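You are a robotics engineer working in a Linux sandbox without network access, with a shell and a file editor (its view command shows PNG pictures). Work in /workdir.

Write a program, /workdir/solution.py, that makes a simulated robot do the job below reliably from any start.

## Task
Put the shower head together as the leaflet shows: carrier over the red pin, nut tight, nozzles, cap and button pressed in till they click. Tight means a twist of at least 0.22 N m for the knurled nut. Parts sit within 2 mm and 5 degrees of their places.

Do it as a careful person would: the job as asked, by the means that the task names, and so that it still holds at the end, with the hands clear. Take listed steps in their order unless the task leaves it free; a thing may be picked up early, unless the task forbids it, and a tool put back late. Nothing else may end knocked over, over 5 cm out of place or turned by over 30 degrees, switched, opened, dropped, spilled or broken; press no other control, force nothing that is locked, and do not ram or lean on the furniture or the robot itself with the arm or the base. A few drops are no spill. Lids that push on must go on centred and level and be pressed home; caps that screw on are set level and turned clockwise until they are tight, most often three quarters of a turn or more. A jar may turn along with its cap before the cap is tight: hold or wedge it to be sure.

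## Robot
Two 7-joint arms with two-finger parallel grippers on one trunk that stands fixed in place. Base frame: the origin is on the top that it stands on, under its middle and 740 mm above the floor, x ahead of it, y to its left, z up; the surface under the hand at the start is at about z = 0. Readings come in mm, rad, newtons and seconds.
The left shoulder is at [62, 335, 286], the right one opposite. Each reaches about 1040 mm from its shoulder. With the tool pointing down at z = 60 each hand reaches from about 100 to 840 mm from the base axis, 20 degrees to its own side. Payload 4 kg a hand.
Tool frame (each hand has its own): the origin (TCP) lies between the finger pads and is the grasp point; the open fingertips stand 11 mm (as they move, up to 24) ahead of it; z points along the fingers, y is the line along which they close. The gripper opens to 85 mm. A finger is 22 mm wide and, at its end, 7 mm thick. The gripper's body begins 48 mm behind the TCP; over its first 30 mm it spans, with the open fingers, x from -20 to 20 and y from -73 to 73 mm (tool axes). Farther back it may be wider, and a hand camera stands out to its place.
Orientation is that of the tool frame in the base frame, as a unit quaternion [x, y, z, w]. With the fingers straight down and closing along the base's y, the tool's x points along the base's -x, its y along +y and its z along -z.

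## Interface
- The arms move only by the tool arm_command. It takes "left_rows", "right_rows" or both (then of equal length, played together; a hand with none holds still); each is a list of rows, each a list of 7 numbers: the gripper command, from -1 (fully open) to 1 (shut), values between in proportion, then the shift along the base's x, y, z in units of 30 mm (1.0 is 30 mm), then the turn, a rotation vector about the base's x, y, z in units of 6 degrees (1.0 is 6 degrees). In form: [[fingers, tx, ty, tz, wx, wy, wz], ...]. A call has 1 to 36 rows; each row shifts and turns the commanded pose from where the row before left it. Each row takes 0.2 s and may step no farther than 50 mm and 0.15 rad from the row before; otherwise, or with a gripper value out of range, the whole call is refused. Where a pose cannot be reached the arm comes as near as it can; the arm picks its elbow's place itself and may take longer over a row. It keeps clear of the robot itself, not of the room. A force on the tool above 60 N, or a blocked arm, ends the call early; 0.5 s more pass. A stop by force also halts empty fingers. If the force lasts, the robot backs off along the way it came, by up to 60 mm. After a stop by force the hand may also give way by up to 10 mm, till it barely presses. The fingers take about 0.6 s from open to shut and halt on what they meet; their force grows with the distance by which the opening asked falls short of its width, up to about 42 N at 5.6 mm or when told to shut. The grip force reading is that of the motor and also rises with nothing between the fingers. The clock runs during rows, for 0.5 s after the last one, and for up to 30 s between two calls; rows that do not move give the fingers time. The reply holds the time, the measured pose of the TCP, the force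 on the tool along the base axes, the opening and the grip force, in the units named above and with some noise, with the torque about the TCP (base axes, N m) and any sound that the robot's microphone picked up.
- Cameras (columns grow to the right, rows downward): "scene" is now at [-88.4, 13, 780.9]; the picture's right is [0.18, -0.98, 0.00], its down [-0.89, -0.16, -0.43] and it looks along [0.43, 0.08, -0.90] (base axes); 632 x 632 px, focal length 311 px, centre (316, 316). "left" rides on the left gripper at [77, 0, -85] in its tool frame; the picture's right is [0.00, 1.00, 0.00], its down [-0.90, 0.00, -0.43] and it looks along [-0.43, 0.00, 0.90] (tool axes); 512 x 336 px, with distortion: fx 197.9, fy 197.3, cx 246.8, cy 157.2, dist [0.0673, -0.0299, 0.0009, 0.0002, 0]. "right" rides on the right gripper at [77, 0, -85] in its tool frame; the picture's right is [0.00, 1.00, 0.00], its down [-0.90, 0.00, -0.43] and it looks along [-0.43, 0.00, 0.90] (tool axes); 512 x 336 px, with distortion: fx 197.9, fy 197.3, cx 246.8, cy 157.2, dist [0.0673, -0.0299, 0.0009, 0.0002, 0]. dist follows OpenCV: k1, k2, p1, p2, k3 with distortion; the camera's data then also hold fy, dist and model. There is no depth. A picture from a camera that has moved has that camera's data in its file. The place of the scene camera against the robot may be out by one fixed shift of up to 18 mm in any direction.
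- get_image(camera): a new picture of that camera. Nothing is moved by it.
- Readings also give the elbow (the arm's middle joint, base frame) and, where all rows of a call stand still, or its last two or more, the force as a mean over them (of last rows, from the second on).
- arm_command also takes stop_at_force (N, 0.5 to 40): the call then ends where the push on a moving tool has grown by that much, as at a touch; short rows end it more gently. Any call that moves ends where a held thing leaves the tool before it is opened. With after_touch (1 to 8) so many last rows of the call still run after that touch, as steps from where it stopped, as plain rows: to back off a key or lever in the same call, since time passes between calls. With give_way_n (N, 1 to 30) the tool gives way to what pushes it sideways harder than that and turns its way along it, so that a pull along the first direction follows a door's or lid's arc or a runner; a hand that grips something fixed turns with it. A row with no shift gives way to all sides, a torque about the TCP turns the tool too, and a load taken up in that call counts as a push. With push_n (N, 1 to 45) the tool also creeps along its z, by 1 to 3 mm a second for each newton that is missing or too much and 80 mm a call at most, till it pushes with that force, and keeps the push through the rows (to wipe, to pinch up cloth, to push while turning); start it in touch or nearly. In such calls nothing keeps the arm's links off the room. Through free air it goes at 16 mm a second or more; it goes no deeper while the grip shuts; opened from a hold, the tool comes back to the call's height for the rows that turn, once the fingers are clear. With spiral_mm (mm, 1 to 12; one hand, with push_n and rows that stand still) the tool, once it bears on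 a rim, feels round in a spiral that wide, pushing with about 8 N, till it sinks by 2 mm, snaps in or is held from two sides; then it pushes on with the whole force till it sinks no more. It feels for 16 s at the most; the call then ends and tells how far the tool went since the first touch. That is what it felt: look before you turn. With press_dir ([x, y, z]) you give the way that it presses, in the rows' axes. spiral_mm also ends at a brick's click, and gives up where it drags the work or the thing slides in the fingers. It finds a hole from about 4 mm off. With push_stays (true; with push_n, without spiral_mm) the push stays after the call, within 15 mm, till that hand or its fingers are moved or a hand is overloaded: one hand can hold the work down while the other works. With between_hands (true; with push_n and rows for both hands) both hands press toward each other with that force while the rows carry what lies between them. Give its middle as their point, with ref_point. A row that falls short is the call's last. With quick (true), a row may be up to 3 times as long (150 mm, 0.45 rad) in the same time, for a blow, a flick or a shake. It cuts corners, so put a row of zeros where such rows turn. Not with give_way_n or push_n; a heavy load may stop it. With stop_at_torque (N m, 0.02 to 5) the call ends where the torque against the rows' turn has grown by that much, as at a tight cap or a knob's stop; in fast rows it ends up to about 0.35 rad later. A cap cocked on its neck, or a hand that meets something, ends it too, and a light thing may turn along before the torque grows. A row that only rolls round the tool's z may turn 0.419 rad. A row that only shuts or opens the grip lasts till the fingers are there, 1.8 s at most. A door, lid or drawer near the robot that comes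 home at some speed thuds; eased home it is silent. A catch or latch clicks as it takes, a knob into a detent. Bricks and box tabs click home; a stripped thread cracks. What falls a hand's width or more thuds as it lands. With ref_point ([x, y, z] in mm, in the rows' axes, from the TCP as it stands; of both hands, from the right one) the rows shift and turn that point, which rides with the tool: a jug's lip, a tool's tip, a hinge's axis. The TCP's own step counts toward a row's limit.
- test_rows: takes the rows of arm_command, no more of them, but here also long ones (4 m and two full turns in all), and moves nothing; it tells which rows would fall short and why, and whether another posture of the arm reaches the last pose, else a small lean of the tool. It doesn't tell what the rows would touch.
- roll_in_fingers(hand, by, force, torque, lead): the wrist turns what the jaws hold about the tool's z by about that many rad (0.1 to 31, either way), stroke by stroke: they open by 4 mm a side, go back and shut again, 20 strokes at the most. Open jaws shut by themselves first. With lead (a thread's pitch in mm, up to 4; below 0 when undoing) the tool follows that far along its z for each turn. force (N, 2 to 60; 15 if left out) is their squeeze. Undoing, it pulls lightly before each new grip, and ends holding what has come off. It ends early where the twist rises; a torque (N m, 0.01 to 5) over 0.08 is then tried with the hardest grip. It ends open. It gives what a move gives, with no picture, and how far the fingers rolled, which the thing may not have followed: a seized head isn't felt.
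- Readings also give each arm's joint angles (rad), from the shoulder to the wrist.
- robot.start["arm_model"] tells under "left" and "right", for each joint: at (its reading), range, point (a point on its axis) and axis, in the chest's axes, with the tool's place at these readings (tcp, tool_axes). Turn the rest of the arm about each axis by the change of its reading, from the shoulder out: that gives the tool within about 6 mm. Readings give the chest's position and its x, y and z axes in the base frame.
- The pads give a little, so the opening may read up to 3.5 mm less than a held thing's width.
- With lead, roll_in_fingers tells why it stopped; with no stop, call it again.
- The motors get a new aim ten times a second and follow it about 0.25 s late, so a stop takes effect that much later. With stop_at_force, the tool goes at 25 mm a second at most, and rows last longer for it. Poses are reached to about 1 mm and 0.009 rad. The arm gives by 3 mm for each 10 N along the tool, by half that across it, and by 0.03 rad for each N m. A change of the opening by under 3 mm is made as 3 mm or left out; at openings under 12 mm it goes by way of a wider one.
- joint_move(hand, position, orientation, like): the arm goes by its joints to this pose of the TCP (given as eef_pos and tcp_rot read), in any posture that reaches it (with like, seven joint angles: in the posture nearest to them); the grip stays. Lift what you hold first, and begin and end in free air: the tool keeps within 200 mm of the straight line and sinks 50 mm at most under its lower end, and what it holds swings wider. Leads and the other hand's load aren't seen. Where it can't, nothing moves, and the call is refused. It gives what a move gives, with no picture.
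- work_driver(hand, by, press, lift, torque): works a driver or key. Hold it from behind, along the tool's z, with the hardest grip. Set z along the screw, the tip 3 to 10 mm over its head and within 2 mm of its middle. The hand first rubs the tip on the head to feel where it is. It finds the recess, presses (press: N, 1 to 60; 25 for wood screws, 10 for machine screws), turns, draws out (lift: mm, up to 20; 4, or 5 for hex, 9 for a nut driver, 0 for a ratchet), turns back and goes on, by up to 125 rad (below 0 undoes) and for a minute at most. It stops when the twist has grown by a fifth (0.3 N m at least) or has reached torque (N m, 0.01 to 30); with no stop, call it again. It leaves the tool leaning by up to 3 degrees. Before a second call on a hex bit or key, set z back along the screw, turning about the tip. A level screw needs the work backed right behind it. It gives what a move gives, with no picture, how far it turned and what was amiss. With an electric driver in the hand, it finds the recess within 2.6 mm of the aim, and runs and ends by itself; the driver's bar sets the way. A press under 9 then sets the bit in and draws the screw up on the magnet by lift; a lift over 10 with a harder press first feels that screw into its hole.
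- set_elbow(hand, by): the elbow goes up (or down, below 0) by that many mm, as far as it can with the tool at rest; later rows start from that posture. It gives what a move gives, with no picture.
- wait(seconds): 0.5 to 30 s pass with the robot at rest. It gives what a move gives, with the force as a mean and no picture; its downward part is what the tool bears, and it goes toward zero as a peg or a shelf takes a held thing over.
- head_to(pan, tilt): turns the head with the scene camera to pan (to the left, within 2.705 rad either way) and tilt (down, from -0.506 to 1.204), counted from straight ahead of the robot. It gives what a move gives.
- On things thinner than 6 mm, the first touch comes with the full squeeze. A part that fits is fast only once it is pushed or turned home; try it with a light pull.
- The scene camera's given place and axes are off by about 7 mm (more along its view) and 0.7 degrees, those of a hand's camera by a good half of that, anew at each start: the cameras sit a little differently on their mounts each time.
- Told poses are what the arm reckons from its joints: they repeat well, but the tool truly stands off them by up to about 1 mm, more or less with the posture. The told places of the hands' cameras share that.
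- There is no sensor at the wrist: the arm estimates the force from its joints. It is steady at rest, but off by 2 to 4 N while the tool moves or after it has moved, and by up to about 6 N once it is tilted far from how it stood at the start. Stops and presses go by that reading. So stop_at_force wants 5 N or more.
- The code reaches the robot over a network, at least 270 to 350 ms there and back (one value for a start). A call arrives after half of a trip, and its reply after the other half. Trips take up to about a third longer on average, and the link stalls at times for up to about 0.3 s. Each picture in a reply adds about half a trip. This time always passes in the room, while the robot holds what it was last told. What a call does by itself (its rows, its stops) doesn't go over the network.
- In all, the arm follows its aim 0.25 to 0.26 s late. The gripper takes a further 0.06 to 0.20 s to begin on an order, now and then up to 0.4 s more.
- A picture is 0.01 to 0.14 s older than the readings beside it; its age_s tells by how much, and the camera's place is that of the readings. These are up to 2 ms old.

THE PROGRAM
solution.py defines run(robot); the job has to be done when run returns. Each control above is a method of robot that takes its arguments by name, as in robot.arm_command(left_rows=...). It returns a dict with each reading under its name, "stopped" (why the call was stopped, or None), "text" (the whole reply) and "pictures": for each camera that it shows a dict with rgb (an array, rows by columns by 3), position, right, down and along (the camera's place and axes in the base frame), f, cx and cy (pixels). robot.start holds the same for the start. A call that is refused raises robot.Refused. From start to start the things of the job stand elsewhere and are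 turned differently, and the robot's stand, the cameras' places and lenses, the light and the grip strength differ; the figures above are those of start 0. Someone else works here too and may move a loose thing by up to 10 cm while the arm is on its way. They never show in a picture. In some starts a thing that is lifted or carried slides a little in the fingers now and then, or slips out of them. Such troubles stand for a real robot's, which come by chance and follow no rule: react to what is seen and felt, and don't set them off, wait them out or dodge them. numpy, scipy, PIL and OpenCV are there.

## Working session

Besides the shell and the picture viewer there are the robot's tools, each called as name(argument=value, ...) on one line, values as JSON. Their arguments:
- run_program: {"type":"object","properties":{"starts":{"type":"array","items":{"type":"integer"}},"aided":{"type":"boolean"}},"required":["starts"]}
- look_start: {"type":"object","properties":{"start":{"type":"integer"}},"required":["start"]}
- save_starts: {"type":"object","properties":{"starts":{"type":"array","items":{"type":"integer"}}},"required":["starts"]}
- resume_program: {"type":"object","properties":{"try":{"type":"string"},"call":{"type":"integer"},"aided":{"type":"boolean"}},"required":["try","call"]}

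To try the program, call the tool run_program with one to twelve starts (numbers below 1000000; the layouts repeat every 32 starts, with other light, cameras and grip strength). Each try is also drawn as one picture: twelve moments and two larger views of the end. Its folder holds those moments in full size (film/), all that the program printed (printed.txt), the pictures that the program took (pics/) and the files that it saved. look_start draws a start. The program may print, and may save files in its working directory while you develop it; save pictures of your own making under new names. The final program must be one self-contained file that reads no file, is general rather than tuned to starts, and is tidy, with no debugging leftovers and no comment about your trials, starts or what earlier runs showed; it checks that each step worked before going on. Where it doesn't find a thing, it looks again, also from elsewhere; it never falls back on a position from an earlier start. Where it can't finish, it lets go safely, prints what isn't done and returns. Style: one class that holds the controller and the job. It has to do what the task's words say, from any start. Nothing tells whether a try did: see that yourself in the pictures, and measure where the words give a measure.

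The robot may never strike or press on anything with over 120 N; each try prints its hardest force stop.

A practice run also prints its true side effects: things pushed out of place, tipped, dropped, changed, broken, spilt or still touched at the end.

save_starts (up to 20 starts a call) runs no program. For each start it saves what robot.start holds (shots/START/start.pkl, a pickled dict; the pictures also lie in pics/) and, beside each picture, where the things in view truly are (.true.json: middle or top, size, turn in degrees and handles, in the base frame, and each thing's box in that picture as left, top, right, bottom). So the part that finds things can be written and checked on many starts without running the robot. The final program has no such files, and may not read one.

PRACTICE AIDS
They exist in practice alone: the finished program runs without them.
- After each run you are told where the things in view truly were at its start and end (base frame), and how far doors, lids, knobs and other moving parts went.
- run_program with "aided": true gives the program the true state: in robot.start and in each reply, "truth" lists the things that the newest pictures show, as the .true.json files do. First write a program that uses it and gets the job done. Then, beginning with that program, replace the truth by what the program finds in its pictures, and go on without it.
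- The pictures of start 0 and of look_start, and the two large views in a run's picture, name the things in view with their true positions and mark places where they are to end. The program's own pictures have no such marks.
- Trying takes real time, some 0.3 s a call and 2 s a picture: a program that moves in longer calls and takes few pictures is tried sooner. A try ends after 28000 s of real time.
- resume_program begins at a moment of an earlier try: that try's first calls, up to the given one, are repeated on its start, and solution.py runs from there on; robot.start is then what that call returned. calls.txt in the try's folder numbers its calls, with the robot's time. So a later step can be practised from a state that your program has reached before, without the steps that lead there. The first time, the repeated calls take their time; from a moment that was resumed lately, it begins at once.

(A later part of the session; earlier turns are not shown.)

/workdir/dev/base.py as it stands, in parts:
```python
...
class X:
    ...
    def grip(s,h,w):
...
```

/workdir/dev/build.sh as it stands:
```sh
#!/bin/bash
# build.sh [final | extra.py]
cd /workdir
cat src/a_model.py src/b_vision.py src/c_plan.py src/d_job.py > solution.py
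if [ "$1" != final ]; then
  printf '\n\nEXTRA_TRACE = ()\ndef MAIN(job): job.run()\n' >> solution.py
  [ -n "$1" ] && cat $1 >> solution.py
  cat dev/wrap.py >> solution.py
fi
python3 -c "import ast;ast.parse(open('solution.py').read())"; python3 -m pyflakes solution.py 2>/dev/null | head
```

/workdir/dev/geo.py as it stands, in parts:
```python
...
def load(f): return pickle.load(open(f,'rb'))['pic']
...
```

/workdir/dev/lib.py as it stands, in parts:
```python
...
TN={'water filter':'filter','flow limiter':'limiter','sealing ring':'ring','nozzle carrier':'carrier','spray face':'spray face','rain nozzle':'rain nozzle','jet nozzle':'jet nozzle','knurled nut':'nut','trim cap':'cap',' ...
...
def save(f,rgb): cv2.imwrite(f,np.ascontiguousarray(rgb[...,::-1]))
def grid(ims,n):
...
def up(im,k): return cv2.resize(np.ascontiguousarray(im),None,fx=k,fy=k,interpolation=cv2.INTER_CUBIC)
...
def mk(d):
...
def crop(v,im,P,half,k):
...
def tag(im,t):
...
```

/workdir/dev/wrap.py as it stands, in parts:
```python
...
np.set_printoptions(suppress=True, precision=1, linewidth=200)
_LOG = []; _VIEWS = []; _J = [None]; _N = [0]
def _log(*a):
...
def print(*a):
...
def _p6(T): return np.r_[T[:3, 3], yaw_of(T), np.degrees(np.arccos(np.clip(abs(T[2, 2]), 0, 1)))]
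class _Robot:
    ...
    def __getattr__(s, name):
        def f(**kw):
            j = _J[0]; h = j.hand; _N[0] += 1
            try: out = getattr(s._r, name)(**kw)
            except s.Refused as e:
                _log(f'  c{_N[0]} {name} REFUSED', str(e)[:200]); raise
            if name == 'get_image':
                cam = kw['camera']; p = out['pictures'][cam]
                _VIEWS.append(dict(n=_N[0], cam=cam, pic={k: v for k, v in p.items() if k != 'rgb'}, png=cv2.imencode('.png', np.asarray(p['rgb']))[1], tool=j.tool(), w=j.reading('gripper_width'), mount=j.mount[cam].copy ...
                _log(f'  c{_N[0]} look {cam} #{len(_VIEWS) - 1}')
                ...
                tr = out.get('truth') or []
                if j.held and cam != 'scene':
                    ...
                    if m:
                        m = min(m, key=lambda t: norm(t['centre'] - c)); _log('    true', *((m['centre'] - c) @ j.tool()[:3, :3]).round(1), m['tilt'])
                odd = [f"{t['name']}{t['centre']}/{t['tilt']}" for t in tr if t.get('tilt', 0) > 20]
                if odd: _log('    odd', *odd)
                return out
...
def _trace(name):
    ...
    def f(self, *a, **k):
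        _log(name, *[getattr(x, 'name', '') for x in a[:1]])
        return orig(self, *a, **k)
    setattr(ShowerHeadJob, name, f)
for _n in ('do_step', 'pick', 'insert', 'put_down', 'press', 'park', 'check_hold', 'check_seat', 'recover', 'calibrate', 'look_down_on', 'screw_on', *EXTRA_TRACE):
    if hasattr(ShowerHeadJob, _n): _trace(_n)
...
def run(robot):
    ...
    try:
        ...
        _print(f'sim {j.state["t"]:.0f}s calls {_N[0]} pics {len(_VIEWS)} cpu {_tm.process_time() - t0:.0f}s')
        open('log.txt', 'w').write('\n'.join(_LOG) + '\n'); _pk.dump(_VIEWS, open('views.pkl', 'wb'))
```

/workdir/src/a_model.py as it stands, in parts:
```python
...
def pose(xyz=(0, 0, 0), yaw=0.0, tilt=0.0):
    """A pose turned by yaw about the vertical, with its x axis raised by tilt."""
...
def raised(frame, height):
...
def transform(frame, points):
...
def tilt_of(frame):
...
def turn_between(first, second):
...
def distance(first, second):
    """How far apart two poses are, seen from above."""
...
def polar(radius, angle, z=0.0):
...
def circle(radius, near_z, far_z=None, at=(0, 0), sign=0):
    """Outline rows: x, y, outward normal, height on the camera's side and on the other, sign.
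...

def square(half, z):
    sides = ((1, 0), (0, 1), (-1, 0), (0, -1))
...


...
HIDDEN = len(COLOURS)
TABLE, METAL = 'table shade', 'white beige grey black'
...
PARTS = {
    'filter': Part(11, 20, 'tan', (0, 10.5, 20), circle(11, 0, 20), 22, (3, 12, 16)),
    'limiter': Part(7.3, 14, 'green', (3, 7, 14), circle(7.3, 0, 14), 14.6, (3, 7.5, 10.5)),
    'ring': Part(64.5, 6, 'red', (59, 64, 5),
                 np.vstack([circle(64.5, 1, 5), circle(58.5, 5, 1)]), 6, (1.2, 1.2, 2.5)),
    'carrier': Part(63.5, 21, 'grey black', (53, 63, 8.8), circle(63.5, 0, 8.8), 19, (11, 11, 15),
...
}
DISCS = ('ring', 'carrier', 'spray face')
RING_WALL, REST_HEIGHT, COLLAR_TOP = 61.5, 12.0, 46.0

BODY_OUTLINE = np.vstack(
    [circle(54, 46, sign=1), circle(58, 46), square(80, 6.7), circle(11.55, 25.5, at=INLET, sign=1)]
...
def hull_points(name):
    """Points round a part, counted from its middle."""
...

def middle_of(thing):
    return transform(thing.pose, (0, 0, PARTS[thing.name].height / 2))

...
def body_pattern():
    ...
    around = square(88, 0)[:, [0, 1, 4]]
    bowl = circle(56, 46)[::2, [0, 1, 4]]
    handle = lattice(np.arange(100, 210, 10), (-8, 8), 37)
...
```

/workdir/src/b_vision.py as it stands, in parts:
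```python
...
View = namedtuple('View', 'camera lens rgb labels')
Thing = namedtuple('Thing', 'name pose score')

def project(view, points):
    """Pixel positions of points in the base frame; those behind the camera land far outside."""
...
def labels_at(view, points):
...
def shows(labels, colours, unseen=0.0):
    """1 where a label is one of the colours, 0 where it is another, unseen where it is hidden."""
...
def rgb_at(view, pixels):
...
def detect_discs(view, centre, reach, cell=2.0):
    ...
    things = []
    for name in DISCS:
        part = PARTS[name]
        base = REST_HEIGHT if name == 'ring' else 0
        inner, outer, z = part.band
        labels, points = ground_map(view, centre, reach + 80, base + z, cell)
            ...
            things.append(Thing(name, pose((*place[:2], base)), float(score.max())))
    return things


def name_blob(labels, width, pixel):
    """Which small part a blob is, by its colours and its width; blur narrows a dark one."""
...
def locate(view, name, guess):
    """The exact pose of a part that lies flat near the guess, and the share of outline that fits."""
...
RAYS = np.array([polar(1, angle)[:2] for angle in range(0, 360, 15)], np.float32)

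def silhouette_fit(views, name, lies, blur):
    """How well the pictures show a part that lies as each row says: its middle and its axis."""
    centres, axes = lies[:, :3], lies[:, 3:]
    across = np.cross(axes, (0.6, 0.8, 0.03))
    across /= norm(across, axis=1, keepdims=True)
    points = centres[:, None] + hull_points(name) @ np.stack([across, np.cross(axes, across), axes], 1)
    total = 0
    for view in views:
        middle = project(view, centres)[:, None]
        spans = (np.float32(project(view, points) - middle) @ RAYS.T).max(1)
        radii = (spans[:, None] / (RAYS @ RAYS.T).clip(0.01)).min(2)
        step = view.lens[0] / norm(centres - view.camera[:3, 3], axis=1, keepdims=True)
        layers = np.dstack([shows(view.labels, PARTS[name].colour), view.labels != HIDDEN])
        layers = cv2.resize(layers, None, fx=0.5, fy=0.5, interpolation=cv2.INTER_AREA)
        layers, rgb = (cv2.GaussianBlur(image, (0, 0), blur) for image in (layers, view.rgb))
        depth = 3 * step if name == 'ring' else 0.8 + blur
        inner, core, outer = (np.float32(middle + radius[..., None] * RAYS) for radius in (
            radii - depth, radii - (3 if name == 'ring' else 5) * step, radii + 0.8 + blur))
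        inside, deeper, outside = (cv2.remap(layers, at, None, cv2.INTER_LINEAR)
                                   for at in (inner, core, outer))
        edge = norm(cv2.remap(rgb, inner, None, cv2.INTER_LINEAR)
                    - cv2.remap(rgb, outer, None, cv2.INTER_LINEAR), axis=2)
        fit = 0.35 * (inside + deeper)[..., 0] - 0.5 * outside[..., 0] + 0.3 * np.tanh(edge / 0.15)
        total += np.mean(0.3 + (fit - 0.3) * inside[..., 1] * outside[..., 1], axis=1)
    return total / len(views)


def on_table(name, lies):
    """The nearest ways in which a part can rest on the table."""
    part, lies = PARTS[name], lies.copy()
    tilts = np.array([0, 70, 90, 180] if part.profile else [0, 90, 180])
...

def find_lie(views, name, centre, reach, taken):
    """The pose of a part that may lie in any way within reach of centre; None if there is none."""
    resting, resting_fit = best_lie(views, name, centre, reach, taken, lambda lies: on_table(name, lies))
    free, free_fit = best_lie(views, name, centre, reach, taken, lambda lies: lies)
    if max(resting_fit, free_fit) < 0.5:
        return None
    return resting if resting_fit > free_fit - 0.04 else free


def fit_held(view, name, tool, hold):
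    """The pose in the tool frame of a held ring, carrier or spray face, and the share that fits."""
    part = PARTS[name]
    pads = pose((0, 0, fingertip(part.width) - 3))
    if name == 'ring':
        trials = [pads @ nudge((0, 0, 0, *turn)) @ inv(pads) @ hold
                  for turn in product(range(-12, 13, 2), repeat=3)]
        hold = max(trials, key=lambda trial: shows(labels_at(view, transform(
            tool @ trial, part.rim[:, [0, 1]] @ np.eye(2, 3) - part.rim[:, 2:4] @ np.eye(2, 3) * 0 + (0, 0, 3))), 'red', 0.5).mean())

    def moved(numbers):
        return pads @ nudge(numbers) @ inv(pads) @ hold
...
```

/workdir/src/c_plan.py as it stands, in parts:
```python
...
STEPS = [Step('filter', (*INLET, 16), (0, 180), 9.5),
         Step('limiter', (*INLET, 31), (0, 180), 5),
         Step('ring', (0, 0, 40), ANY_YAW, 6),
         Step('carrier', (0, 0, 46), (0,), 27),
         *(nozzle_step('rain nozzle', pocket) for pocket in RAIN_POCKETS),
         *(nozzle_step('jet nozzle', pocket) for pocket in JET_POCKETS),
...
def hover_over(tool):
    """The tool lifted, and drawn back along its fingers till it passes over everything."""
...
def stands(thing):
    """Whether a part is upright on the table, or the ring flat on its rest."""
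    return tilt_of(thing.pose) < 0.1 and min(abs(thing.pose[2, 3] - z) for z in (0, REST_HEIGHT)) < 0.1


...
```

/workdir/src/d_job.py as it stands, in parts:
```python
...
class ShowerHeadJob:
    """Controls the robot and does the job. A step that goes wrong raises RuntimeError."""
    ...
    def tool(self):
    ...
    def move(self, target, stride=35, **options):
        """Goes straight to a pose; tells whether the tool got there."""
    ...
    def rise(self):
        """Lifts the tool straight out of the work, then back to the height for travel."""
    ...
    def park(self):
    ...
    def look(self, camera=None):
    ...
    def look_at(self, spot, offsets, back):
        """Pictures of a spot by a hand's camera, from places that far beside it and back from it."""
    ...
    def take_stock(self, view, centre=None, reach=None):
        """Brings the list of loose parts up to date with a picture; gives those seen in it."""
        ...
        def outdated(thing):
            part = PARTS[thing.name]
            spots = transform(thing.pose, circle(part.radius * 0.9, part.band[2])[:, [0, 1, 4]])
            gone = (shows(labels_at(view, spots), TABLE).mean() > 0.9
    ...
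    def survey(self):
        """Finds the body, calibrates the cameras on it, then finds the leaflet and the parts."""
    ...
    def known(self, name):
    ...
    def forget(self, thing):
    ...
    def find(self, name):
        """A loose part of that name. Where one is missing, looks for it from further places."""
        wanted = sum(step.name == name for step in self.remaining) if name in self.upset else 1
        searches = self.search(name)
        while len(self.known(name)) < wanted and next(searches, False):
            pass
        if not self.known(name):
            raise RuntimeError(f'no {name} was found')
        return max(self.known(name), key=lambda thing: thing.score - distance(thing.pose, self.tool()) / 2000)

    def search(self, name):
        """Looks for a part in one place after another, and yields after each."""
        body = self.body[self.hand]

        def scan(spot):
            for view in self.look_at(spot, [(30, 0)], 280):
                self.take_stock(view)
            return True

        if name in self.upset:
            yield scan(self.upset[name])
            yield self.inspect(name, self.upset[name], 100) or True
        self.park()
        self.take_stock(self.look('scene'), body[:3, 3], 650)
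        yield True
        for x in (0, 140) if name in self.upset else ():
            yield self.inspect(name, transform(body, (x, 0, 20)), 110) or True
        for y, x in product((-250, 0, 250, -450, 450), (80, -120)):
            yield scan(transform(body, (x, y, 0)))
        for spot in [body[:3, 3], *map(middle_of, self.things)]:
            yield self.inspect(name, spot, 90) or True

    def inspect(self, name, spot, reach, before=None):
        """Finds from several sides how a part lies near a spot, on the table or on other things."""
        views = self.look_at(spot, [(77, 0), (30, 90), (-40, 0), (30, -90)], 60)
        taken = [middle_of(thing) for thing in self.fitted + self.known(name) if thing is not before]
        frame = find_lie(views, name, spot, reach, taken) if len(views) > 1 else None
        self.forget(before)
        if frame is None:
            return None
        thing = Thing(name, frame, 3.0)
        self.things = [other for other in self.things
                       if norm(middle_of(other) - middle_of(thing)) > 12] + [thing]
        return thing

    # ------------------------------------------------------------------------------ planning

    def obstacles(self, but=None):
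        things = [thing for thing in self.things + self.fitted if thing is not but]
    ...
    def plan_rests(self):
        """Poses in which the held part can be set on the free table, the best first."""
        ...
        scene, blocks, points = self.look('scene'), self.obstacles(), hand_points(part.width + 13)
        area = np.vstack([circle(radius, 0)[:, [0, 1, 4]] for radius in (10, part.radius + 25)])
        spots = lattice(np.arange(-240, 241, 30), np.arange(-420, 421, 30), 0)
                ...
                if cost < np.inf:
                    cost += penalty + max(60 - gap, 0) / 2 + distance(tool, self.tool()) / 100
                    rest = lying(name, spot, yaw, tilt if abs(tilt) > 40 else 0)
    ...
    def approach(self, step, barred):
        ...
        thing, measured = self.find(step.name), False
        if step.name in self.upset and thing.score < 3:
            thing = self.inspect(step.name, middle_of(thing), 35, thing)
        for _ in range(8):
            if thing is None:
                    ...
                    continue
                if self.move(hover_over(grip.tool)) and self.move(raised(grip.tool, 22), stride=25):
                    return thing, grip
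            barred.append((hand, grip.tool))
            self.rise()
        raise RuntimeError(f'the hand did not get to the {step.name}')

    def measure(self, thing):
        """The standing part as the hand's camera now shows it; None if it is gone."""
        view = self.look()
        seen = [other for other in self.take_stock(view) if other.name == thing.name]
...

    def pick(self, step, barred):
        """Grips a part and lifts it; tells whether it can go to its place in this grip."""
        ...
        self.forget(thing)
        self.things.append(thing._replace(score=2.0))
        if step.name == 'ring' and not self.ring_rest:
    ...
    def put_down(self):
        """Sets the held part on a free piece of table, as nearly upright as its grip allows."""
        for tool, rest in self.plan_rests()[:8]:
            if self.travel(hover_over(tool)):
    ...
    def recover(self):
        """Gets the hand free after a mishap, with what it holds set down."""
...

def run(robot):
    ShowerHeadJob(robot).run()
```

```bash
cd /workdir && python3 - <<'EOF'
s=open('src/b_vision.py').read()
a=s.index("        hold = max(trials, key=lambda trial: shows(labels_at(view, transform(\n"); b=s.index("    def moved(numbers):")
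s=s[:a]+'''        wall = transform(tool, [transform(trial, loop(RING_WALL, 3)) for trial in trials])
        hold = trials[shows(labels_at(view, wall), part.colour, 0.5).mean(1).argmax()]

'''+s[b:]
s=s.replace("circle(","circle(")
open('src/b_vision.py','w').write(s)
s=open('src/a_model.py').read()
s=s.replace('''def square(half, z):''','''def loop(radius, z):
    """Points on a level circle."""
    return circle(radius, z)[:, [0, 1, 4]]


def square(half, z):''').replace("circle(56, 46)[::2, [0, 1, 4]]","loop(56, 46)[::2]")
open('src/a_model.py','w').write(s)
s=open('src/d_job.py').read()
s=s.replace("circle(part.radius * 0.9, part.band[2])[:, [0, 1, 4]]","loop(part.radius * 0.9, part.band[2])")
s=s.replace("circle(radius, 0)[:, [0, 1, 4]]","loop(radius, 0)")
s=s.replace('''        thing = Thing(name, frame, 3.0)
''','''        if before is not None and not PARTS[name].profile and frame[:3, 2] @ before.pose[:3, 2] < 0:
            frame = frame @ pose((0, 0, PARTS[name].height), 0, 180)
        thing = Thing(name, frame, 3.0)
''')
open('src/d_job.py','w').write(s)
s=open('dev/wrap.py').read()
s=s.replace('''def run(robot):
    j =''','''_INSP = []; _FITS = []
_TN = {'water filter':'filter','flow limiter':'limiter','sealing ring':'ring','nozzle carrier':'carrier','knurled nut':'nut','trim cap':'cap','mode button':'button'}
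_bl = best_lie
def best_lie(*a, **k):
    r = _bl(*a, **k); _FITS.append(round(float(r[1]), 2)); return r
_fl = find_lie
def find_lie(views, name, centre, reach, taken, *a):
    _FITS.clear(); r = _fl(views, name, centre, reach, taken, *a); idx = list(range(len(_VIEWS) - len(views), len(_VIEWS)))
    _INSP.append(dict(name=name, centre=centre, reach=reach, taken=taken, idx=idx))
    c = centre if r is None else transform(r, (0, 0, PARTS[name].height / 2))
    tr = [t for i in idx for t in (_VIEWS[i]['truth'] or []) if _TN.get(t['name'], t['name']) == name]
    t = min(tr, key=lambda t: norm(t['centre'] - c)) if tr else None
    _log(f'    lie #{len(_INSP) - 1}', _FITS, 'none' if r is None else f'{c.round().astype(int)} tilt {tilt_of(r):.0f}', '' if t is None else f"true {(t['centre'] - c).round().astype(int)} tilt {t['tilt']}")
    return r
def run(robot):
    j =''').replace("_pk.dump(_VIEWS, open('views.pkl', 'wb'))","_pk.dump(_VIEWS, open('views.pkl', 'wb')); _pk.dump(_INSP, open('insp.pkl', 'wb'))")
s=s.replace("'check_hold', 'check_seat', 'recover', 'calibrate', 'look_down_on'","'measure_hold', 'check_seat', 'recover', 'calibrate', 'inspect', 'look_at'")
s=s.replace("*[getattr(x, 'name', '') for x in a[:1]]","*[x if isinstance(x, str) else getattr(x, 'name', '') for x in a[:1]]")
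s=s.replace("if t.get('tilt', 0) > 20]\n                if odd: _log('    odd', *odd)","if t.get('tilt', 0) > 20]\n                if odd and odd != _ODD[0]: _log('    odd', *odd); _ODD[0] = odd").replace("_N = [0]","_N = [0]; _ODD = [None]")
open('dev/wrap.py','w').write(s)
EOF
cat > dev/x_flip.py <<'EOF'
def MAIN(job):
    job.survey()
    for name in ('filter', 'limiter', 'rain nozzle', 'jet nozzle', 'nut', 'cap', 'button'):
        step = [s for s in STEPS if s.name == name][0]
        _log('do_step', name)
        job.remaining = [step]
        try:
            thing = job.find(name)
            job.things = [t for t in job.things if t.name != name or t is thing] + [t._replace(name='cap' if name != 'cap' else 'nut') for t in job.things if t.name == name and t is not thing and 'nozzle' in name]
            job.upset[name] = middle_of(thing)
            for k in range(3):
                thing = job.inspect(name, middle_of(thing), 35, thing)
                views = job.look_at(middle_of(thing), [(77, 0)], 0)
                job.move(raised(job.aim[job.hand], -70)); job.look(); job.rise()
                if k == 2: break
                if k == 0 or k == 1 and frame0[:3, 2] @ thing.pose[:3, 2] < 0:
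                    job.forget(thing); thing = thing._replace(pose=thing.pose @ pose((0, 0, PARTS[name].height), 0, 180)); job.things.append(thing)
                job.pick(step, []); job.put_down(); thing = job.things[-1]; frame0 = thing.pose
                _log('    placed', _p6(thing.pose), tilt_of(thing.pose))
        except RuntimeError as e:
            print(name, e); job.recover()
    job.park()
EOF
dev/build.sh dev/x_flip.py
```

```text
(no output)
```

run_program(starts=[0], aided=true)

```text
start 0: the program crashed; ended at 117 s after 43 calls; force stops 0; side effects: none; picture: runs/019_start0/film.png
truly, at the start (base frame, mm): water filter middle [384.0, -270.0, 10.0], turned -49.0 degrees; flow limiter middle [270.0, -103.0, 7.0], turned 26.0 degrees; sealing ring middle [440.0, 237.0, 15.0], turned -98.0 degrees; nozzle carrier middle [249.0, 245.0, 11.0], turned -66.0 degrees; spray face middle [470.0, 471.0, 14.0], turned 128.0 degrees; rain nozzle middle [243.0, -210.0, 9.0], turned -140.0 degrees; jet nozzle middle [319.0, -226.0, 9.0], turned -35.0 degrees; rain nozzle middle [173.0, -164.0, 9.0], turned -17.0 degrees; jet nozzle middle [440.0, -53.0, 9.0], turned 141.0 degrees; rain nozzle middle [144.0, -272.0, 9.0], turned -161.0 degrees; jet nozzle middle [263.0, -314.0, 9.0], turned -26.0 degrees; knurled nut middle [323.0, -137.0, 6.0], turned -74.0 degrees; trim cap middle [499.0, -74.0, 7.0], turned 164.0 degrees; mode button middle [149.0, 92.0, 8.0], turned 76.0 degrees; leaflet middle [674.0, -58.0, 133.0], turned -82.0 degrees; ring rest middle [440.0, 237.0, 6.0], turned -98.0 degrees
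truly, at the end (base frame, mm): water filter middle [384.0, -270.0, 10.0], turned -49.0 degrees; flow limiter middle [270.0, -103.0, 7.0], turned 26.0 degrees; sealing ring middle [440.0, 237.0, 15.0], turned -98.0 degrees; nozzle carrier middle [249.0, 245.0, 11.0], turned -66.0 degrees; spray face middle [470.0, 471.0, 14.0], turned 128.0 degrees; rain nozzle middle [243.0, -210.0, 9.0], turned -140.0 degrees; jet nozzle middle [319.0, -226.0, 9.0], turned -35.0 degrees; rain nozzle middle [173.0, -164.0, 9.0], turned -17.0 degrees; jet nozzle middle [440.0, -53.0, 9.0], turned 141.0 degrees; rain nozzle middle [144.0, -272.0, 9.0], turned -161.0 degrees; jet nozzle middle [263.0, -314.0, 9.0], turned -26.0 degrees; knurled nut middle [323.0, -137.0, 6.0], turned -74.0 degrees; trim cap middle [499.0, -74.0, 7.0], turned 164.0 degrees; mode button middle [149.0, 92.0, 8.0], turned 76.0 degrees; leaflet middle [674.0, -58.0, 133.0], turned -82.0 degrees
sim 117s calls 43 pics 18 cpu 7s
Traceback (most recent call last):
  File "solution.py", line 1398, in run
    MAIN(j)
    ~~~~^^^
  File "solution.py", line 1311, in MAIN
    job.pick(step, []); job.put_down(); thing = job.things[-1]; frame0 = thing.pose
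    ~~~~~~~~^^^^^^^^^^
  File "solution.py", line 1362, in f
    return orig(self, *a, **k)
  File "solution.py", line 1106, in pick
    thing, grip = self.approach(step, barred)
                  ~~~~~~~~~~~~~^^^^^^^^^^^^^^
  File "solution.py", line 1071, in approach
    hand, grip = self.plan_grip(thing, step, barred)
                 ~~~~~~~~~~~~~~^^^^^^^^^^^^^^^^^^^^^
  File "solution.py", line 1024, in plan_grip
    cost = penalty + pose_cost(hand, way + [viewpoint(grip.tool)] * stands(thing),
                                           ~~~~~~~~~~~~~~~~~~~~~~~^~~~~~~~~~~~~~~
TypeError: can't multiply sequence by non-int of type 'numpy.bool'
```

```bash
cd /workdir && python3 - <<'EOF'
s=open('src/c_plan.py').read()
s=s.replace('''    return tilt_of(thing.pose) < 0.1 and min(abs(thing.pose[2, 3] - z) for z in (0, REST_HEIGHT)) < 0.1
''','''    heights = (0, REST_HEIGHT) if thing.name == 'ring' else (0,)
    return any(np.allclose(thing.pose[2], (0, 0, 1, z), atol=0.01) for z in heights)
''')
open('src/c_plan.py','w').write(s)
EOF
dev/build.sh dev/x_flip.py; grep lie runs/019_start0/log.txt
```

```text
    lie #0 [0.88, 0.9] [ 384 -270   10] tilt 180 true [0 0 0] tilt 0
```

run_program(starts=[0], aided=true)

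```text
start 0: the program crashed; ended at 829 s after 421 calls; force stops 0; side effects: none; picture: runs/020_start0/film.png
truly, at the start (base frame, mm): water filter middle [384.0, -270.0, 10.0], turned -49.0 degrees; flow limiter middle [270.0, -103.0, 7.0], turned 26.0 degrees; sealing ring middle [440.0, 237.0, 15.0], turned -98.0 degrees; nozzle carrier middle [249.0, 245.0, 11.0], turned -66.0 degrees; spray face middle [470.0, 471.0, 14.0], turned 128.0 degrees; rain nozzle middle [243.0, -210.0, 9.0], turned -140.0 degrees; jet nozzle middle [319.0, -226.0, 9.0], turned -35.0 degrees; rain nozzle middle [173.0, -164.0, 9.0], turned -17.0 degrees; jet nozzle middle [440.0, -53.0, 9.0], turned 141.0 degrees; rain nozzle middle [144.0, -272.0, 9.0], turned -161.0 degrees; jet nozzle middle [263.0, -314.0, 9.0], turned -26.0 degrees; knurled nut middle [323.0, -137.0, 6.0], turned -74.0 degrees; trim cap middle [499.0, -74.0, 7.0], turned 164.0 degrees; mode button middle [149.0, 92.0, 8.0], turned 76.0 degrees; leaflet middle [674.0, -58.0, 133.0], turned -82.0 degrees; ring rest middle [440.0, 237.0, 6.0], turned -98.0 degrees
truly, at the end (base frame, mm): water filter middle [465.0, -219.0, 10.0], turned 165.0 degrees; flow limiter middle [528.0, -279.0, 7.0], turned -95.0 degrees; sealing ring middle [440.0, 237.0, 15.0], turned -98.0 degrees; nozzle carrier middle [249.0, 245.0, 11.0], turned -66.0 degrees; spray face middle [470.0, 471.0, 14.0], turned 128.0 degrees; rain nozzle middle [105.0, -100.0, 9.0], turned 62.0 degrees; jet nozzle middle [107.0, 195.0, 9.0], turned 31.0 degrees; rain nozzle middle [173.0, -164.0, 9.0], turned -17.0 degrees; jet nozzle middle [440.0, -53.0, 9.0], turned 141.0 degrees; rain nozzle middle [144.0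, -272.0, 9.0], turned -161.0 degrees; jet nozzle middle [263.0, -314.0, 9.0], turned -26.0 degrees; knurled nut middle [527.0, -371.0, 6.0], turned 11.0 degrees; mode button middle [149.0, 92.0, 8.0], turned 76.0 degrees; leaflet middle [674.0, -58.0, 133.0], turned -82.0 degrees
sim 828s calls 421 pics 112 cpu 50s
Traceback (most recent call last):
  File "solution.py", line 1399, in run
    MAIN(j)
    ~~~~^^^
  File "solution.py", line 1307, in MAIN
    views = job.look_at(middle_of(thing), [(77, 0)], 0)
                        ~~~~~~~~~^^^^^^^
  File "solution.py", line 252, in middle_of
    return transform(thing.pose, (0, 0, PARTS[thing.name].height / 2))
                     ^^^^^^^^^^
AttributeError: 'NoneType' object has no attribute 'pose'
```

```bash
cd /workdir && grep -E '^do_step|  lie |placed|PRINT|STOP|REFUSED|heard|stop_at_force' runs/020_start0/log.txt | sed -E "s/ +/ /g; s/\{'stop_at_force': ([0-9]+)\}/S\1/" | cut -c1-150
```

```text
do_step filter
 lie #0 [0.87, 0.89] [ 384 -270 10] tilt 180 true [0 0 0] tilt 0
 c48 128s l arm_c S14 [ 389.6 -266. 28.2 33.6 29.9] F [2 0 3] w 34.8 err [ 0.4 0.5 -1. ]
 c53 joint_move REFUSED it found no way there; nothing moved
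 c57 150s l arm_c S10 [ 400.8 -202.3 21.9 -83. 59.9] F [-1 1 2] w 21.6 err [-0.7 -0.2 0.5]
 placed [ 402.6 -210.5 11. -83. 90. ] 90.0
 lie #1 [0.91, 0.91] [ 406 -218 11] tilt 90 true [ 1 -1 0] tilt 90
 c81 192s r arm_c S14 [ 407.1 -224.2 29.2 -80.1 30.1] F [0 1 1] w 35.2 err [-0.3 0.1 0. ]
 c86 joint_move REFUSED it found no way there; nothing moved
 c87 joint_move REFUSED it found no way there; nothing moved
 c91 212s r arm_c S10 [ 460.3 -201.6 21.6 -74.7 59.9] F [0 0 0] w 22.0 err [ 0.4 -0.3 0.2]
 placed [ 464.7 -218.9 0. -74.6 0. ] 0.0
 lie #2 [0.88, 0.89] [ 464 -218 10] tilt 180 true [ 1 -1 0] tilt 180
do_step limiter
 lie #3 [0.87, 0.88] [ 269 -102 7] tilt 0 true [ 1 -1 0] tilt 0
 c128 269s r arm_c S14 [ 274.7 -100.7 29.1 15. 30. ] F [0 1 1] w 27.9 err [-0.3 0.1 -0.3]
 c136 290s r arm_c S10 [ 527.3 -300.7 21.6 96.2 60. ] F [0 0 1] w 14.4 err [-0.1 0.1 0. ]
 placed [ 525.7 -285.6 7.3 96.3 90. ] 90.0
 lie #4 [0.87, 0.87] [ 524 -278 7] tilt 90 true [ 1 -2 0] tilt 90
 c159 330s r arm_c S14 [ 522.7 -272.2 29.4 98.9 30. ] F [0 0 1] w 27.6 err [-0.2 0.3 0.2]
 c167 350s r arm_c S10 [ 528. -301.4 21.9 96.4 59.8] F [1 0 0] w 14.4 err [ 0.6 -0.7 0.3]
 placed [ 524.9 -278.6 0. 96.3 0. ] 0.0
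 lie #5 [0.85, 0.86] [ 527 -278 7] tilt 180 true [ 1 -1 0] tilt 180
do_step rain nozzle
 lie #6 [0.71, 0.75] [ 242 -210 11] tilt 90 true [ 1 0 -2] tilt 0
 c205 412s l arm_c S14 [ 236.1 -208.9 28.9 171.3 30.1] F [-2 1 1] w 35.2 err [-0.1 -0.1 -0. ]
 c210 joint_move REFUSED it found no way there; nothing moved
 c214 428s l arm_c S10 [ 92.4 -128.5 22. -178.6 59.9] F [ 2 -1 2] w 22.0 err [-0.2 0.1 0.6]
 placed [ 74.1 -129.1 0. -178.2 0. ] 0.0
 lie #7 [0.81, 0.82] [ 72 -129 11] tilt 90 true [1 0 0] tilt 90
 c235 465s l arm_c S14 [ 77.8 -128.4 29. 4.5 29.9] F [2 0 1] w 34.8 err [-0.4 -0. -0.2]
 c243 488s l arm_c S10 [ 122.3 -97.7 22.1 -174.4 60. ] F [2 1 5] w 21.6 err [-0.3 -0.3 0.7]
 placed [ 104.3 -99.3 0. -174.1 0. ] 0.0
 lie #8 [0.69, 0.76] [104 -99 12] tilt 110 true [ 1 -1 -3] tilt 0
do_step jet nozzle
 lie #9 [0.91, 0.92] [ 319 -226 8] tilt 0 true [0 0 0] tilt 0
 c278 552s l arm_c S14 [ 324.1 -223.1 29. 15.2 30.2] F [2 0 1] w 30.8 err [-0.2 0.9 -0.3]
 c286 573s l arm_c S10 [ 372.9 -198.4 21.9 -85.5 60.1] F [0 2 2] w 17.9 err [0.9 0.7 0.4]
 placed [ 373.1 -211.9 8.8 -85.3 90. ] 90.0
 lie #10 [0.9, 0.91] [ 376 -219 9] tilt 90 true [1 0 0] tilt 90
 c310 616s r arm_c S14 [ 376.5 -224.8 29.2 -83.8 30. ] F [1 0 0] w 31.2 err [-0.3 0.5 -0.1]
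 c315 joint_move REFUSED it found no way there; nothing moved
 c316 joint_move REFUSED it found no way there; nothing moved
 c317 joint_move REFUSED it found no way there; nothing moved
 c321 641s r arm_c S10 [123.6 198.2 21.7 175.5 60.1] F [-2 2 1] w 17.9 err [-0.2 0.2 0.2]
 placed [103. 199.7 0. 175.4 0. ] 0.0
 lie #11 [0.89, 0.92] [105 196 8] tilt 180 true [ 2 -1 0] tilt 180
do_step nut
 lie #12 [0.82, 0.83] [ 322 -136 6] tilt 0 true [ 1 -1 0] tilt 0
 c356 698s r arm_c S14 [ 326.1 -133.8 28.1 30.2 30.4] F [-1 1 1] w 48.4 err [-0.1 -0.2 -0.1]
 c364 718s r arm_c S10 [ 497.1 -346.4 22.8 -95.2 59.9] F [0 1 1] w 34.8 err [-0.2 0.2 -0.1]
 placed [ 495.8 -362.9 18. -95.1 90. ] 90.0
 lie #13 [0.63, 0.63] [ 494 -368 18] tilt 90 true [ 1 -1 0] tilt 90
 c387 757s r arm_c S14 [ 494.3 -373.6 28.1 -95.6 30.1] F [1 1 1] w 48.8 err [ 0.7 -0.4 0.3]
 c392 joint_move REFUSED it found no way there; nothing moved
 c396 782s r arm_c S10 [ 524.9 -379.1 21.1 85. 60.1] F [0 0 2] w 34.8 err [ 0.5 -0. 0.2]
 placed [ 525.3 -368.6 0. 85.3 0. ] 0.0
 lie #14 [0.79, 0.8] [ 526 -369 6] tilt 0 true [ 1 -2 0] tilt 180
do_step cap
 lie #15 [0.18, 0.2] none true [237 246 0] tilt 0
```

```bash
cd /workdir && cat > dev/v_ends.py <<'EOF'
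exec(open('/workdir/dev/lib.py').read())
r=sys.argv[1]; V=pickle.load(open(f'/workdir/runs/{r}/views.pkl','rb')); I=pickle.load(open(f'/workdir/runs/{r}/insp.pkl','rb')); ims=[]
for k in map(int,sys.argv[2:]):
    e=I[k]
    for i,half,z in ((e['idx'][0],18,5),(e['idx'][-1]+2,30,3)):
        d=V[i]; v=mk(d); T=[t for t in d['truth'] if TN.get(t['name'])==e['name']]; t=min(T,key=lambda t:norm(t['centre']-e['centre']))
        ims.append(tag(crop(v,up((v.rgb*255).round().astype(np.uint8),z),t['centre'],half,z),f"{k} {t['tilt']}"))
save('v/a.png',grid(ims,int(os.environ.get('N',4))))
EOF
python3 dev/v_ends.py 020_start0 0 2 3 5 6 8 9 11 12 14
```

```text
(no output)
```

View /workdir/v/a.png

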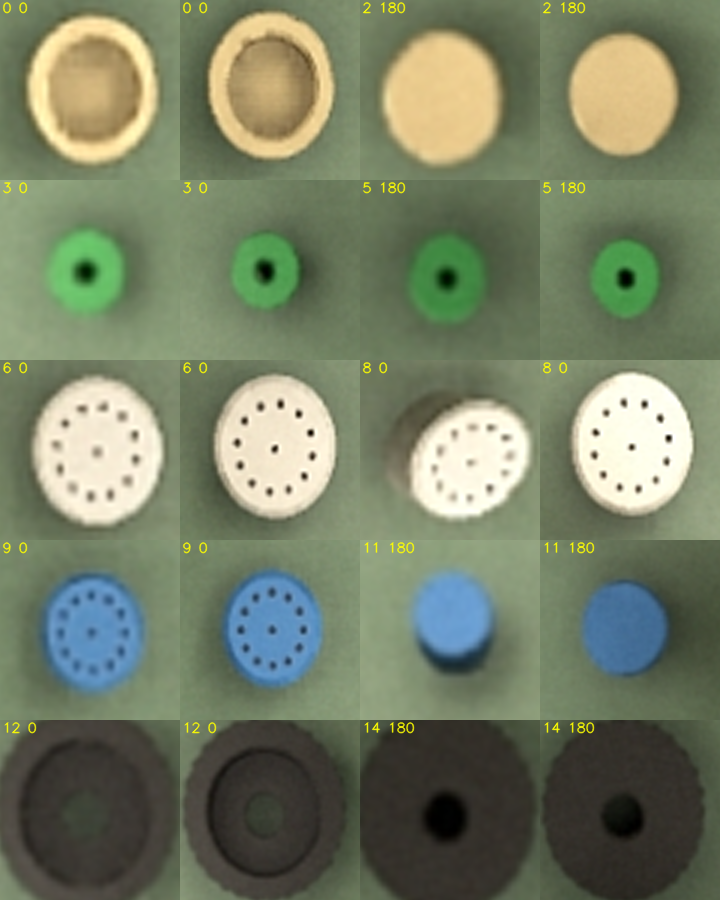

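```bash
cd /workdir && python3 - <<'EOF'
s=open('src/b_vision.py').read()
a=s.index("def silhouette_fit("); b=s.index("def on_table(")
s=s[:a]+'''def silhouette_fit(views, name, lies, blur):
    """How well the pictures show a part that lies as each row says: its middle and its axis."""
    centres, axes = lies[:, :3], lies[:, 3:]
    across = np.cross(axes, (0.6, 0.8, 0.03))
    across /= norm(across, axis=1, keepdims=True)
    points = centres[:, None] + hull_points(name) @ np.stack([across, np.cross(axes, across), axes], 1)
    fits, weights = 0, 0.3
    for view in views:
        middle = project(view, centres)[:, None]
        spans = (np.float32(project(view, points) - middle) @ RAYS.T).max(1)
        radii = (spans[:, None] / (RAYS @ RAYS.T).clip(0.01)).min(2)
        scale = view.lens[0] / norm(centres - view.camera[:3, 3], axis=1, keepdims=True)
        layers = np.dstack([shows(view.labels, PARTS[name].colour), shows(view.labels, TABLE),
                            view.labels != HIDDEN])
        layers = cv2.resize(layers, None, fx=0.5, fy=0.5, interpolation=cv2.INTER_AREA)
        layers, rgb = (cv2.GaussianBlur(image, (0, 0), blur) for image in (layers, view.rgb))
        inner, deep, outer = (np.float32(middle + (radii + offset)[..., None] * RAYS) for offset in (
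            -0.8 - blur, -(3 if name == 'ring' else 4.5) * scale, 0.8 + blur))
        inside, core, outside = (cv2.remap(layers, at, None, cv2.INTER_LINEAR) for at in (inner, deep, outer))
        edge = norm(cv2.remap(rgb, inner, None, cv2.INTER_LINEAR)
                    - cv2.remap(rgb, outer, None, cv2.INTER_LINEAR), axis=2)
        seen = inside[..., 2] * outside[..., 2]
        own = ((core[..., 0] * seen).sum(1) / (0.6 * seen.sum(1) + 1e-6)).clip(0, 1)
        fit = 0.4 + 0.3 * np.tanh(edge / 0.15) + 0.3 * (outside - inside)[..., 1] - 0.5 * outside[..., 0]
        fits += own * np.mean(fit * seen, axis=1)
        weights += seen.mean(1)
    return fits / np.maximum(weights - 0.3, 1.5)


'''+s[b:]
s=s.replace("    fits, weights = 0, 0.3\n","    fits = weights = 0\n").replace("np.maximum(weights - 0.3, 1.5)","np.maximum(weights, 1.5)")
a=s.index("def find_lie("); b=s.index("def fit_held(")
s=s[:a]+'''def find_lie(views, name, centre, reach, taken):
    """A part that may lie in any way within reach of centre: its likeliest pose, and its fit."""
    resting, resting_fit = best_lie(views, name, centre, reach, taken, lambda lies: on_table(name, lies))
    free, free_fit = best_lie(views, name, centre, reach, taken, lambda lies: lies)
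    return (resting, resting_fit) if resting_fit > free_fit - 0.04 else (free, free_fit)


def marking(view, name, frame):
    """How uneven the upper end of a standing part looks where its top bears marks."""
    spots = np.array([polar(radius, angle, PARTS[name].height) for angle in range(0, 360, 5)
                      for radius in np.linspace(*MARKS[name], 8)])
    shade = np.log(rgb_at(view, project(view, transform(frame, spots[None])))[0].mean(1) + 0.03)
    return np.std(shade - spots @ np.linalg.lstsq(spots, shade, rcond=None)[0])


'''+s[b:]
s=s.replace('''    for name in DISCS:
        part = PARTS[name]
        base = REST_HEIGHT if name == 'ring' else 0
        inner, outer, z = part.band''','''    for name, base in [('ring', REST_HEIGHT), *product(DISCS, [0])]:
        part = PARTS[name]
        inner, outer, z = part.band''').replace('''    return things


def name_blob''','''    return list({thing.name: thing for thing in sorted(things, key=lambda thing: thing.score)}.values())


def name_blob''')
open('src/b_vision.py','w').write(s)

s=open('src/a_model.py').read()
s=s.replace("DISCS = ('ring', 'carrier', 'spray face')\n","""DISCS = ('ring', 'carrier', 'spray face')
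# The radii between which a top shows a recess or holes, where the underside is plain.
MARKS = {'filter': (5, 9), 'rain nozzle': (5, 8.5), 'jet nozzle': (3.5, 6.6), 'nut': (8, 14.5)}
""")
s=s.replace('''def middle_of(thing):''','''def turned_over(thing):
    return thing._replace(pose=thing.pose @ pose((0, 0, PARTS[thing.name].height), 0, 180))


def middle_of(thing):''')
open('src/a_model.py','w').write(s)

s=open('src/d_job.py').read()
a=s.index("    def search(self, name):"); b=s.index("    # ------------------------------------------------------------------------------ planning")
s=s[:a]+'''    def search(self, name):
        """Looks for a part in one place after another, and yields after each."""
        body = self.body[self.hand]
        likely = [transform(body, (x, 0, 20)) for x in (0, 140)]

        def scan(spot):
            for view in self.look_at(spot, [(30, 0)], 280):
                self.take_stock(view)

        if name in self.upset:
            yield scan(self.upset[name])
            yield self.inspect(name, [self.upset[name], *likely], 105)
        self.park()
        yield self.take_stock(self.look('scene'), body[:3, 3], 650)
        for y, x in product((-250, 0, 250, -450, 450), (80, -120)):
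            yield scan(transform(body, (x, y, 0)))
        yield self.inspect(name, [*likely, *map(middle_of, self.things)], 105)

    def inspect(self, name, spots, reach, before=None):
        """Finds how a part lies near one of the spots, on the table or on other things."""
        self.forget(before)
        taken = [middle_of(thing) for thing in self.fitted + self.known(name)]
        thing = Thing(name, None, 0.45, True)
        for index, spot in enumerate(spots):
            if thing.score < 0.8 and all(norm((spot - other)[:2]) > 40 for other in spots[:index]):
                views = self.look_at(spot, [(77, 0), (30, 90), (-40, 0), (30, -90)], 60)
                frame, fit = find_lie(views, name, spot, reach, taken) if views else (None, 0)
                thing = thing._replace(pose=frame, score=fit) if fit > thing.score else thing
        if thing.pose is None:
            return None
        up = (0, 0, 1) if before is None or abs(thing.pose[2, 2]) > 0.5 else before.pose[:3, 2]
        if not PARTS[name].profile and thing.pose[:3, 2] @ up < 0:
            thing = turned_over(thing)
        self.things = [other for other in self.things if norm(middle_of(other) - middle_of(thing)) > 12]
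        self.things.append(thing)
        return thing

'''+s[b:]
s=s.replace('''        searches = self.search(name)
        while len(self.known(name)) < wanted and next(searches, False):
            pass
        if not self.known(name):
            raise RuntimeError(f'no {name} was found')
        return max(self.known(name), key=lambda thing: thing.score - distance(thing.pose, self.tool()) / 2000)
''','''        if len(self.known(name)) < wanted:
            for _ in self.search(name):
                if len(self.known(name)) >= wanted:
                    break
        if not self.known(name):
            raise RuntimeError(f'no {name} was found')
        return max(self.known(name), key=lambda thing: thing.score + 2 * thing.inspected
                   - distance(thing.pose, self.tool()) / 2000)
''')
s=s.replace('''        if step.name in self.upset and thing.score < 3:
            thing = self.inspect(step.name, middle_of(thing), 35, thing)
''','''        if step.name in self.upset and not thing.inspected:
            thing = self.inspect(step.name, [middle_of(thing)], 35, thing)
''')
s=s.replace('''                if self.move(hover_over(grip.tool)) and self.move(raised(grip.tool, 22), stride=25):
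                    return thing, grip
''','''                if self.move(hover_over(grip.tool)) and self.move(raised(grip.tool, 22), stride=25):
                    if not (grip.final and self.stands_on_its_head(thing)):
                        return thing, grip
                    self.forget(thing)
                    thing = turned_over(thing)
                    self.things.append(thing)
                    self.rise()
                    continue
''')
s=s.replace('''    def pick(self, step, barred):''','''    def stands_on_its_head(self, thing):
        """Looks closely whether a part that has fallen shows the plain end of its two."""
        if thing.name not in MARKS or thing.name not in self.upset:
            return False
        view = self.look()
        return marking(view, thing.name, locate(view, thing.name, thing.pose)[0]) < 0.03

    def pick(self, step, barred):''')
s=s.replace("thing._replace(score=2.0)","thing._replace(score=2.0, inspected=False)")
s=s.replace("cost += penalty + max(60 - gap, 0) / 2 + distance(tool, self.tool()) / 100","cost += (penalty + max(60 - gap, 0) / 2 + distance(tool, self.tool()) / 100\n                             + norm(turn_between(self.tool(), tool)) / 20)")
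s=s.replace("self.plan_rests()[:8]","self.plan_rests()[:20]")
open('src/d_job.py','w').write(s)
s=open('src/b_vision.py').read()
s=s.replace("Thing = namedtuple('Thing', 'name pose score')","Thing = namedtuple('Thing', 'name pose score inspected', defaults=(False,))")
open('src/b_vision.py','w').write(s)
s=open('dev/wrap.py').read()
s=s.replace("r = _fl(views, name, centre, reach, taken, *a);","r, fit = _fl(views, name, centre, reach, taken, *a);").replace('''tilt {t['tilt']}")
    return r
''','''tilt {t['tilt']}")
    return r, fit
_mk = marking
def marking(view, name, frame):
    r = _mk(view, name, frame); c = frame[:3, 3]
    tr = [t for t in (_VIEWS[-1]['truth'] or []) if _TN.get(t['name'], t['name']) == name and norm(t['centre'] - c) < 30]
    _VIEWS[-1]['mark'] = (name, frame); _log(f'    mark {name} {r:.3f}', tr[0]['tilt'] if tr else ''); return r
def _head(self, thing, _o=ShowerHeadJob.stands_on_its_head):
    if thing.name in MARKS and thing.name not in self.upset and ALWAYS_MARK:
        v = self.look(); marking(v, thing.name, locate(v, thing.name, thing.pose)[0])
    return _o(self, thing)
ShowerHeadJob.stands_on_its_head = _head
''')
open('dev/wrap.py','w').write(s)
s=open('dev/build.sh').read()
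s=s.replace("EXTRA_TRACE = ()\\n","EXTRA_TRACE = ()\\nALWAYS_MARK = True\\n")
open('dev/build.sh','w').write(s)
EOF
cat > dev/t_lie.py <<'EOF'
exec(open('/workdir/dev/lib.py').read())
from multiprocessing import Pool
def one(a):
    r,k=a; V=pickle.load(open(r+'/views.pkl','rb')); e=pickle.load(open(r+'/insp.pkl','rb'))[k]; n=e['name']
    vs=[mk(V[i]) for i in e['idx']]; t0=time.time()
    A=best_lie(vs,n,e['centre'],e['reach'],e['taken'],lambda l:on_table(n,l)); B=best_lie(vs,n,e['centre'],e['reach'],e['taken'],lambda l:l)
    F,fit=A if A[1]>B[1]-.04 else B; c=transform(F,(0,0,PARTS[n].height/2))
    T=[t for i in e['idx'] for t in V[i]['truth'] if TN.get(t['name'])==n and np.abs(np.array(t['centre'])-e['centre'])[:2].max()<e['reach']+5 and all(norm(t['centre']-p)>6 for p in e['taken'])]
    s=f"{r.split('/')[-1]} #{k} {n[:4]} R{e['reach']} {A[1]:.2f}/{B[1]:.2f} tilt {tilt_of(F):.0f}"
    if not T: return fit<.45, s+' absent'+(f' FALSE {c.round()}' if fit>.45 else '')
    t=min(T,key=lambda t:norm(t['centre']-c)); d=abs(tilt_of(F)-t['tilt'])
    if not PARTS[n].profile: d=min(d,abs(180-tilt_of(F)-t['tilt']))
    return fit>.45 and norm(t['centre']-c)<3.6 and d<(22 if n not in DISCS else 6), s+f" true {t['tilt']} z{t['centre'][2]:.0f} err {(t['centre']-c).round().astype(int)}"
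jobs=[(r,k) for d in sys.argv[1:] for r in sorted(glob.glob(f'/workdir/runs/{d}*')) if os.path.exists(r+'/insp.pkl') for k in range(len(pickle.load(open(r+'/insp.pkl','rb'))))]
cv2.setNumThreads(1)
with Pool(os.cpu_count()) as p: R=p.map(one,jobs)
for ok,s in R:
    if not ok or os.environ.get('ALL'): print('  ' if ok else 'XX',s)
print(sum(r[0] for r in R),'of',len(R))
EOF
nproc; time ALL=1 OMP_NUM_THREADS=1 python3 dev/t_lie.py 020
```

```text
2
   020_start0 #0 filt R35 0.89/0.91 tilt 180 true 0 z10 err [0 0 0]
   020_start0 #1 filt R35 0.90/0.91 tilt 90 true 90 z11 err [1 0 0]
   020_start0 #2 filt R35 0.87/0.89 tilt 180 true 180 z10 err [ 1 -1  0]
   020_start0 #3 limi R35 0.85/0.87 tilt 0 true 0 z7 err [ 1 -1  0]
   020_start0 #4 limi R35 0.86/0.86 tilt 90 true 90 z7 err [ 1 -2  0]
   020_start0 #5 limi R35 0.83/0.85 tilt 0 true 180 z7 err [ 1 -1  0]
   020_start0 #6 rain R35 0.89/0.90 tilt 0 true 0 z9 err [1 0 0]
   020_start0 #7 rain R35 0.93/0.95 tilt 90 true 90 z11 err [1 0 0]
   020_start0 #8 rain R35 0.81/0.89 tilt 2 true 0 z9 err [0 0 0]
   020_start0 #9 jet  R35 0.88/0.89 tilt 0 true 0 z9 err [0 0 0]
   020_start0 #10 jet  R35 0.88/0.90 tilt 90 true 90 z9 err [1 0 0]
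   020_start0 #11 jet  R35 0.85/0.89 tilt 1 true 180 z9 err [ 2  0 -2]
   020_start0 #12 nut R35 0.85/0.85 tilt 0 true 0 z6 err [ 1 -1  0]
   020_start0 #13 nut R35 0.72/0.72 tilt 90 true 90 z18 err [ 2 -1  0]
   020_start0 #14 nut R35 0.82/0.83 tilt 0 true 180 z6 err [ 1 -2  0]
   020_start0 #15 cap R35 0.02/0.02 tilt 90 absent
16 of 16
real	0m14.303s
user	0m25.841s
sys	0m1.006s
```

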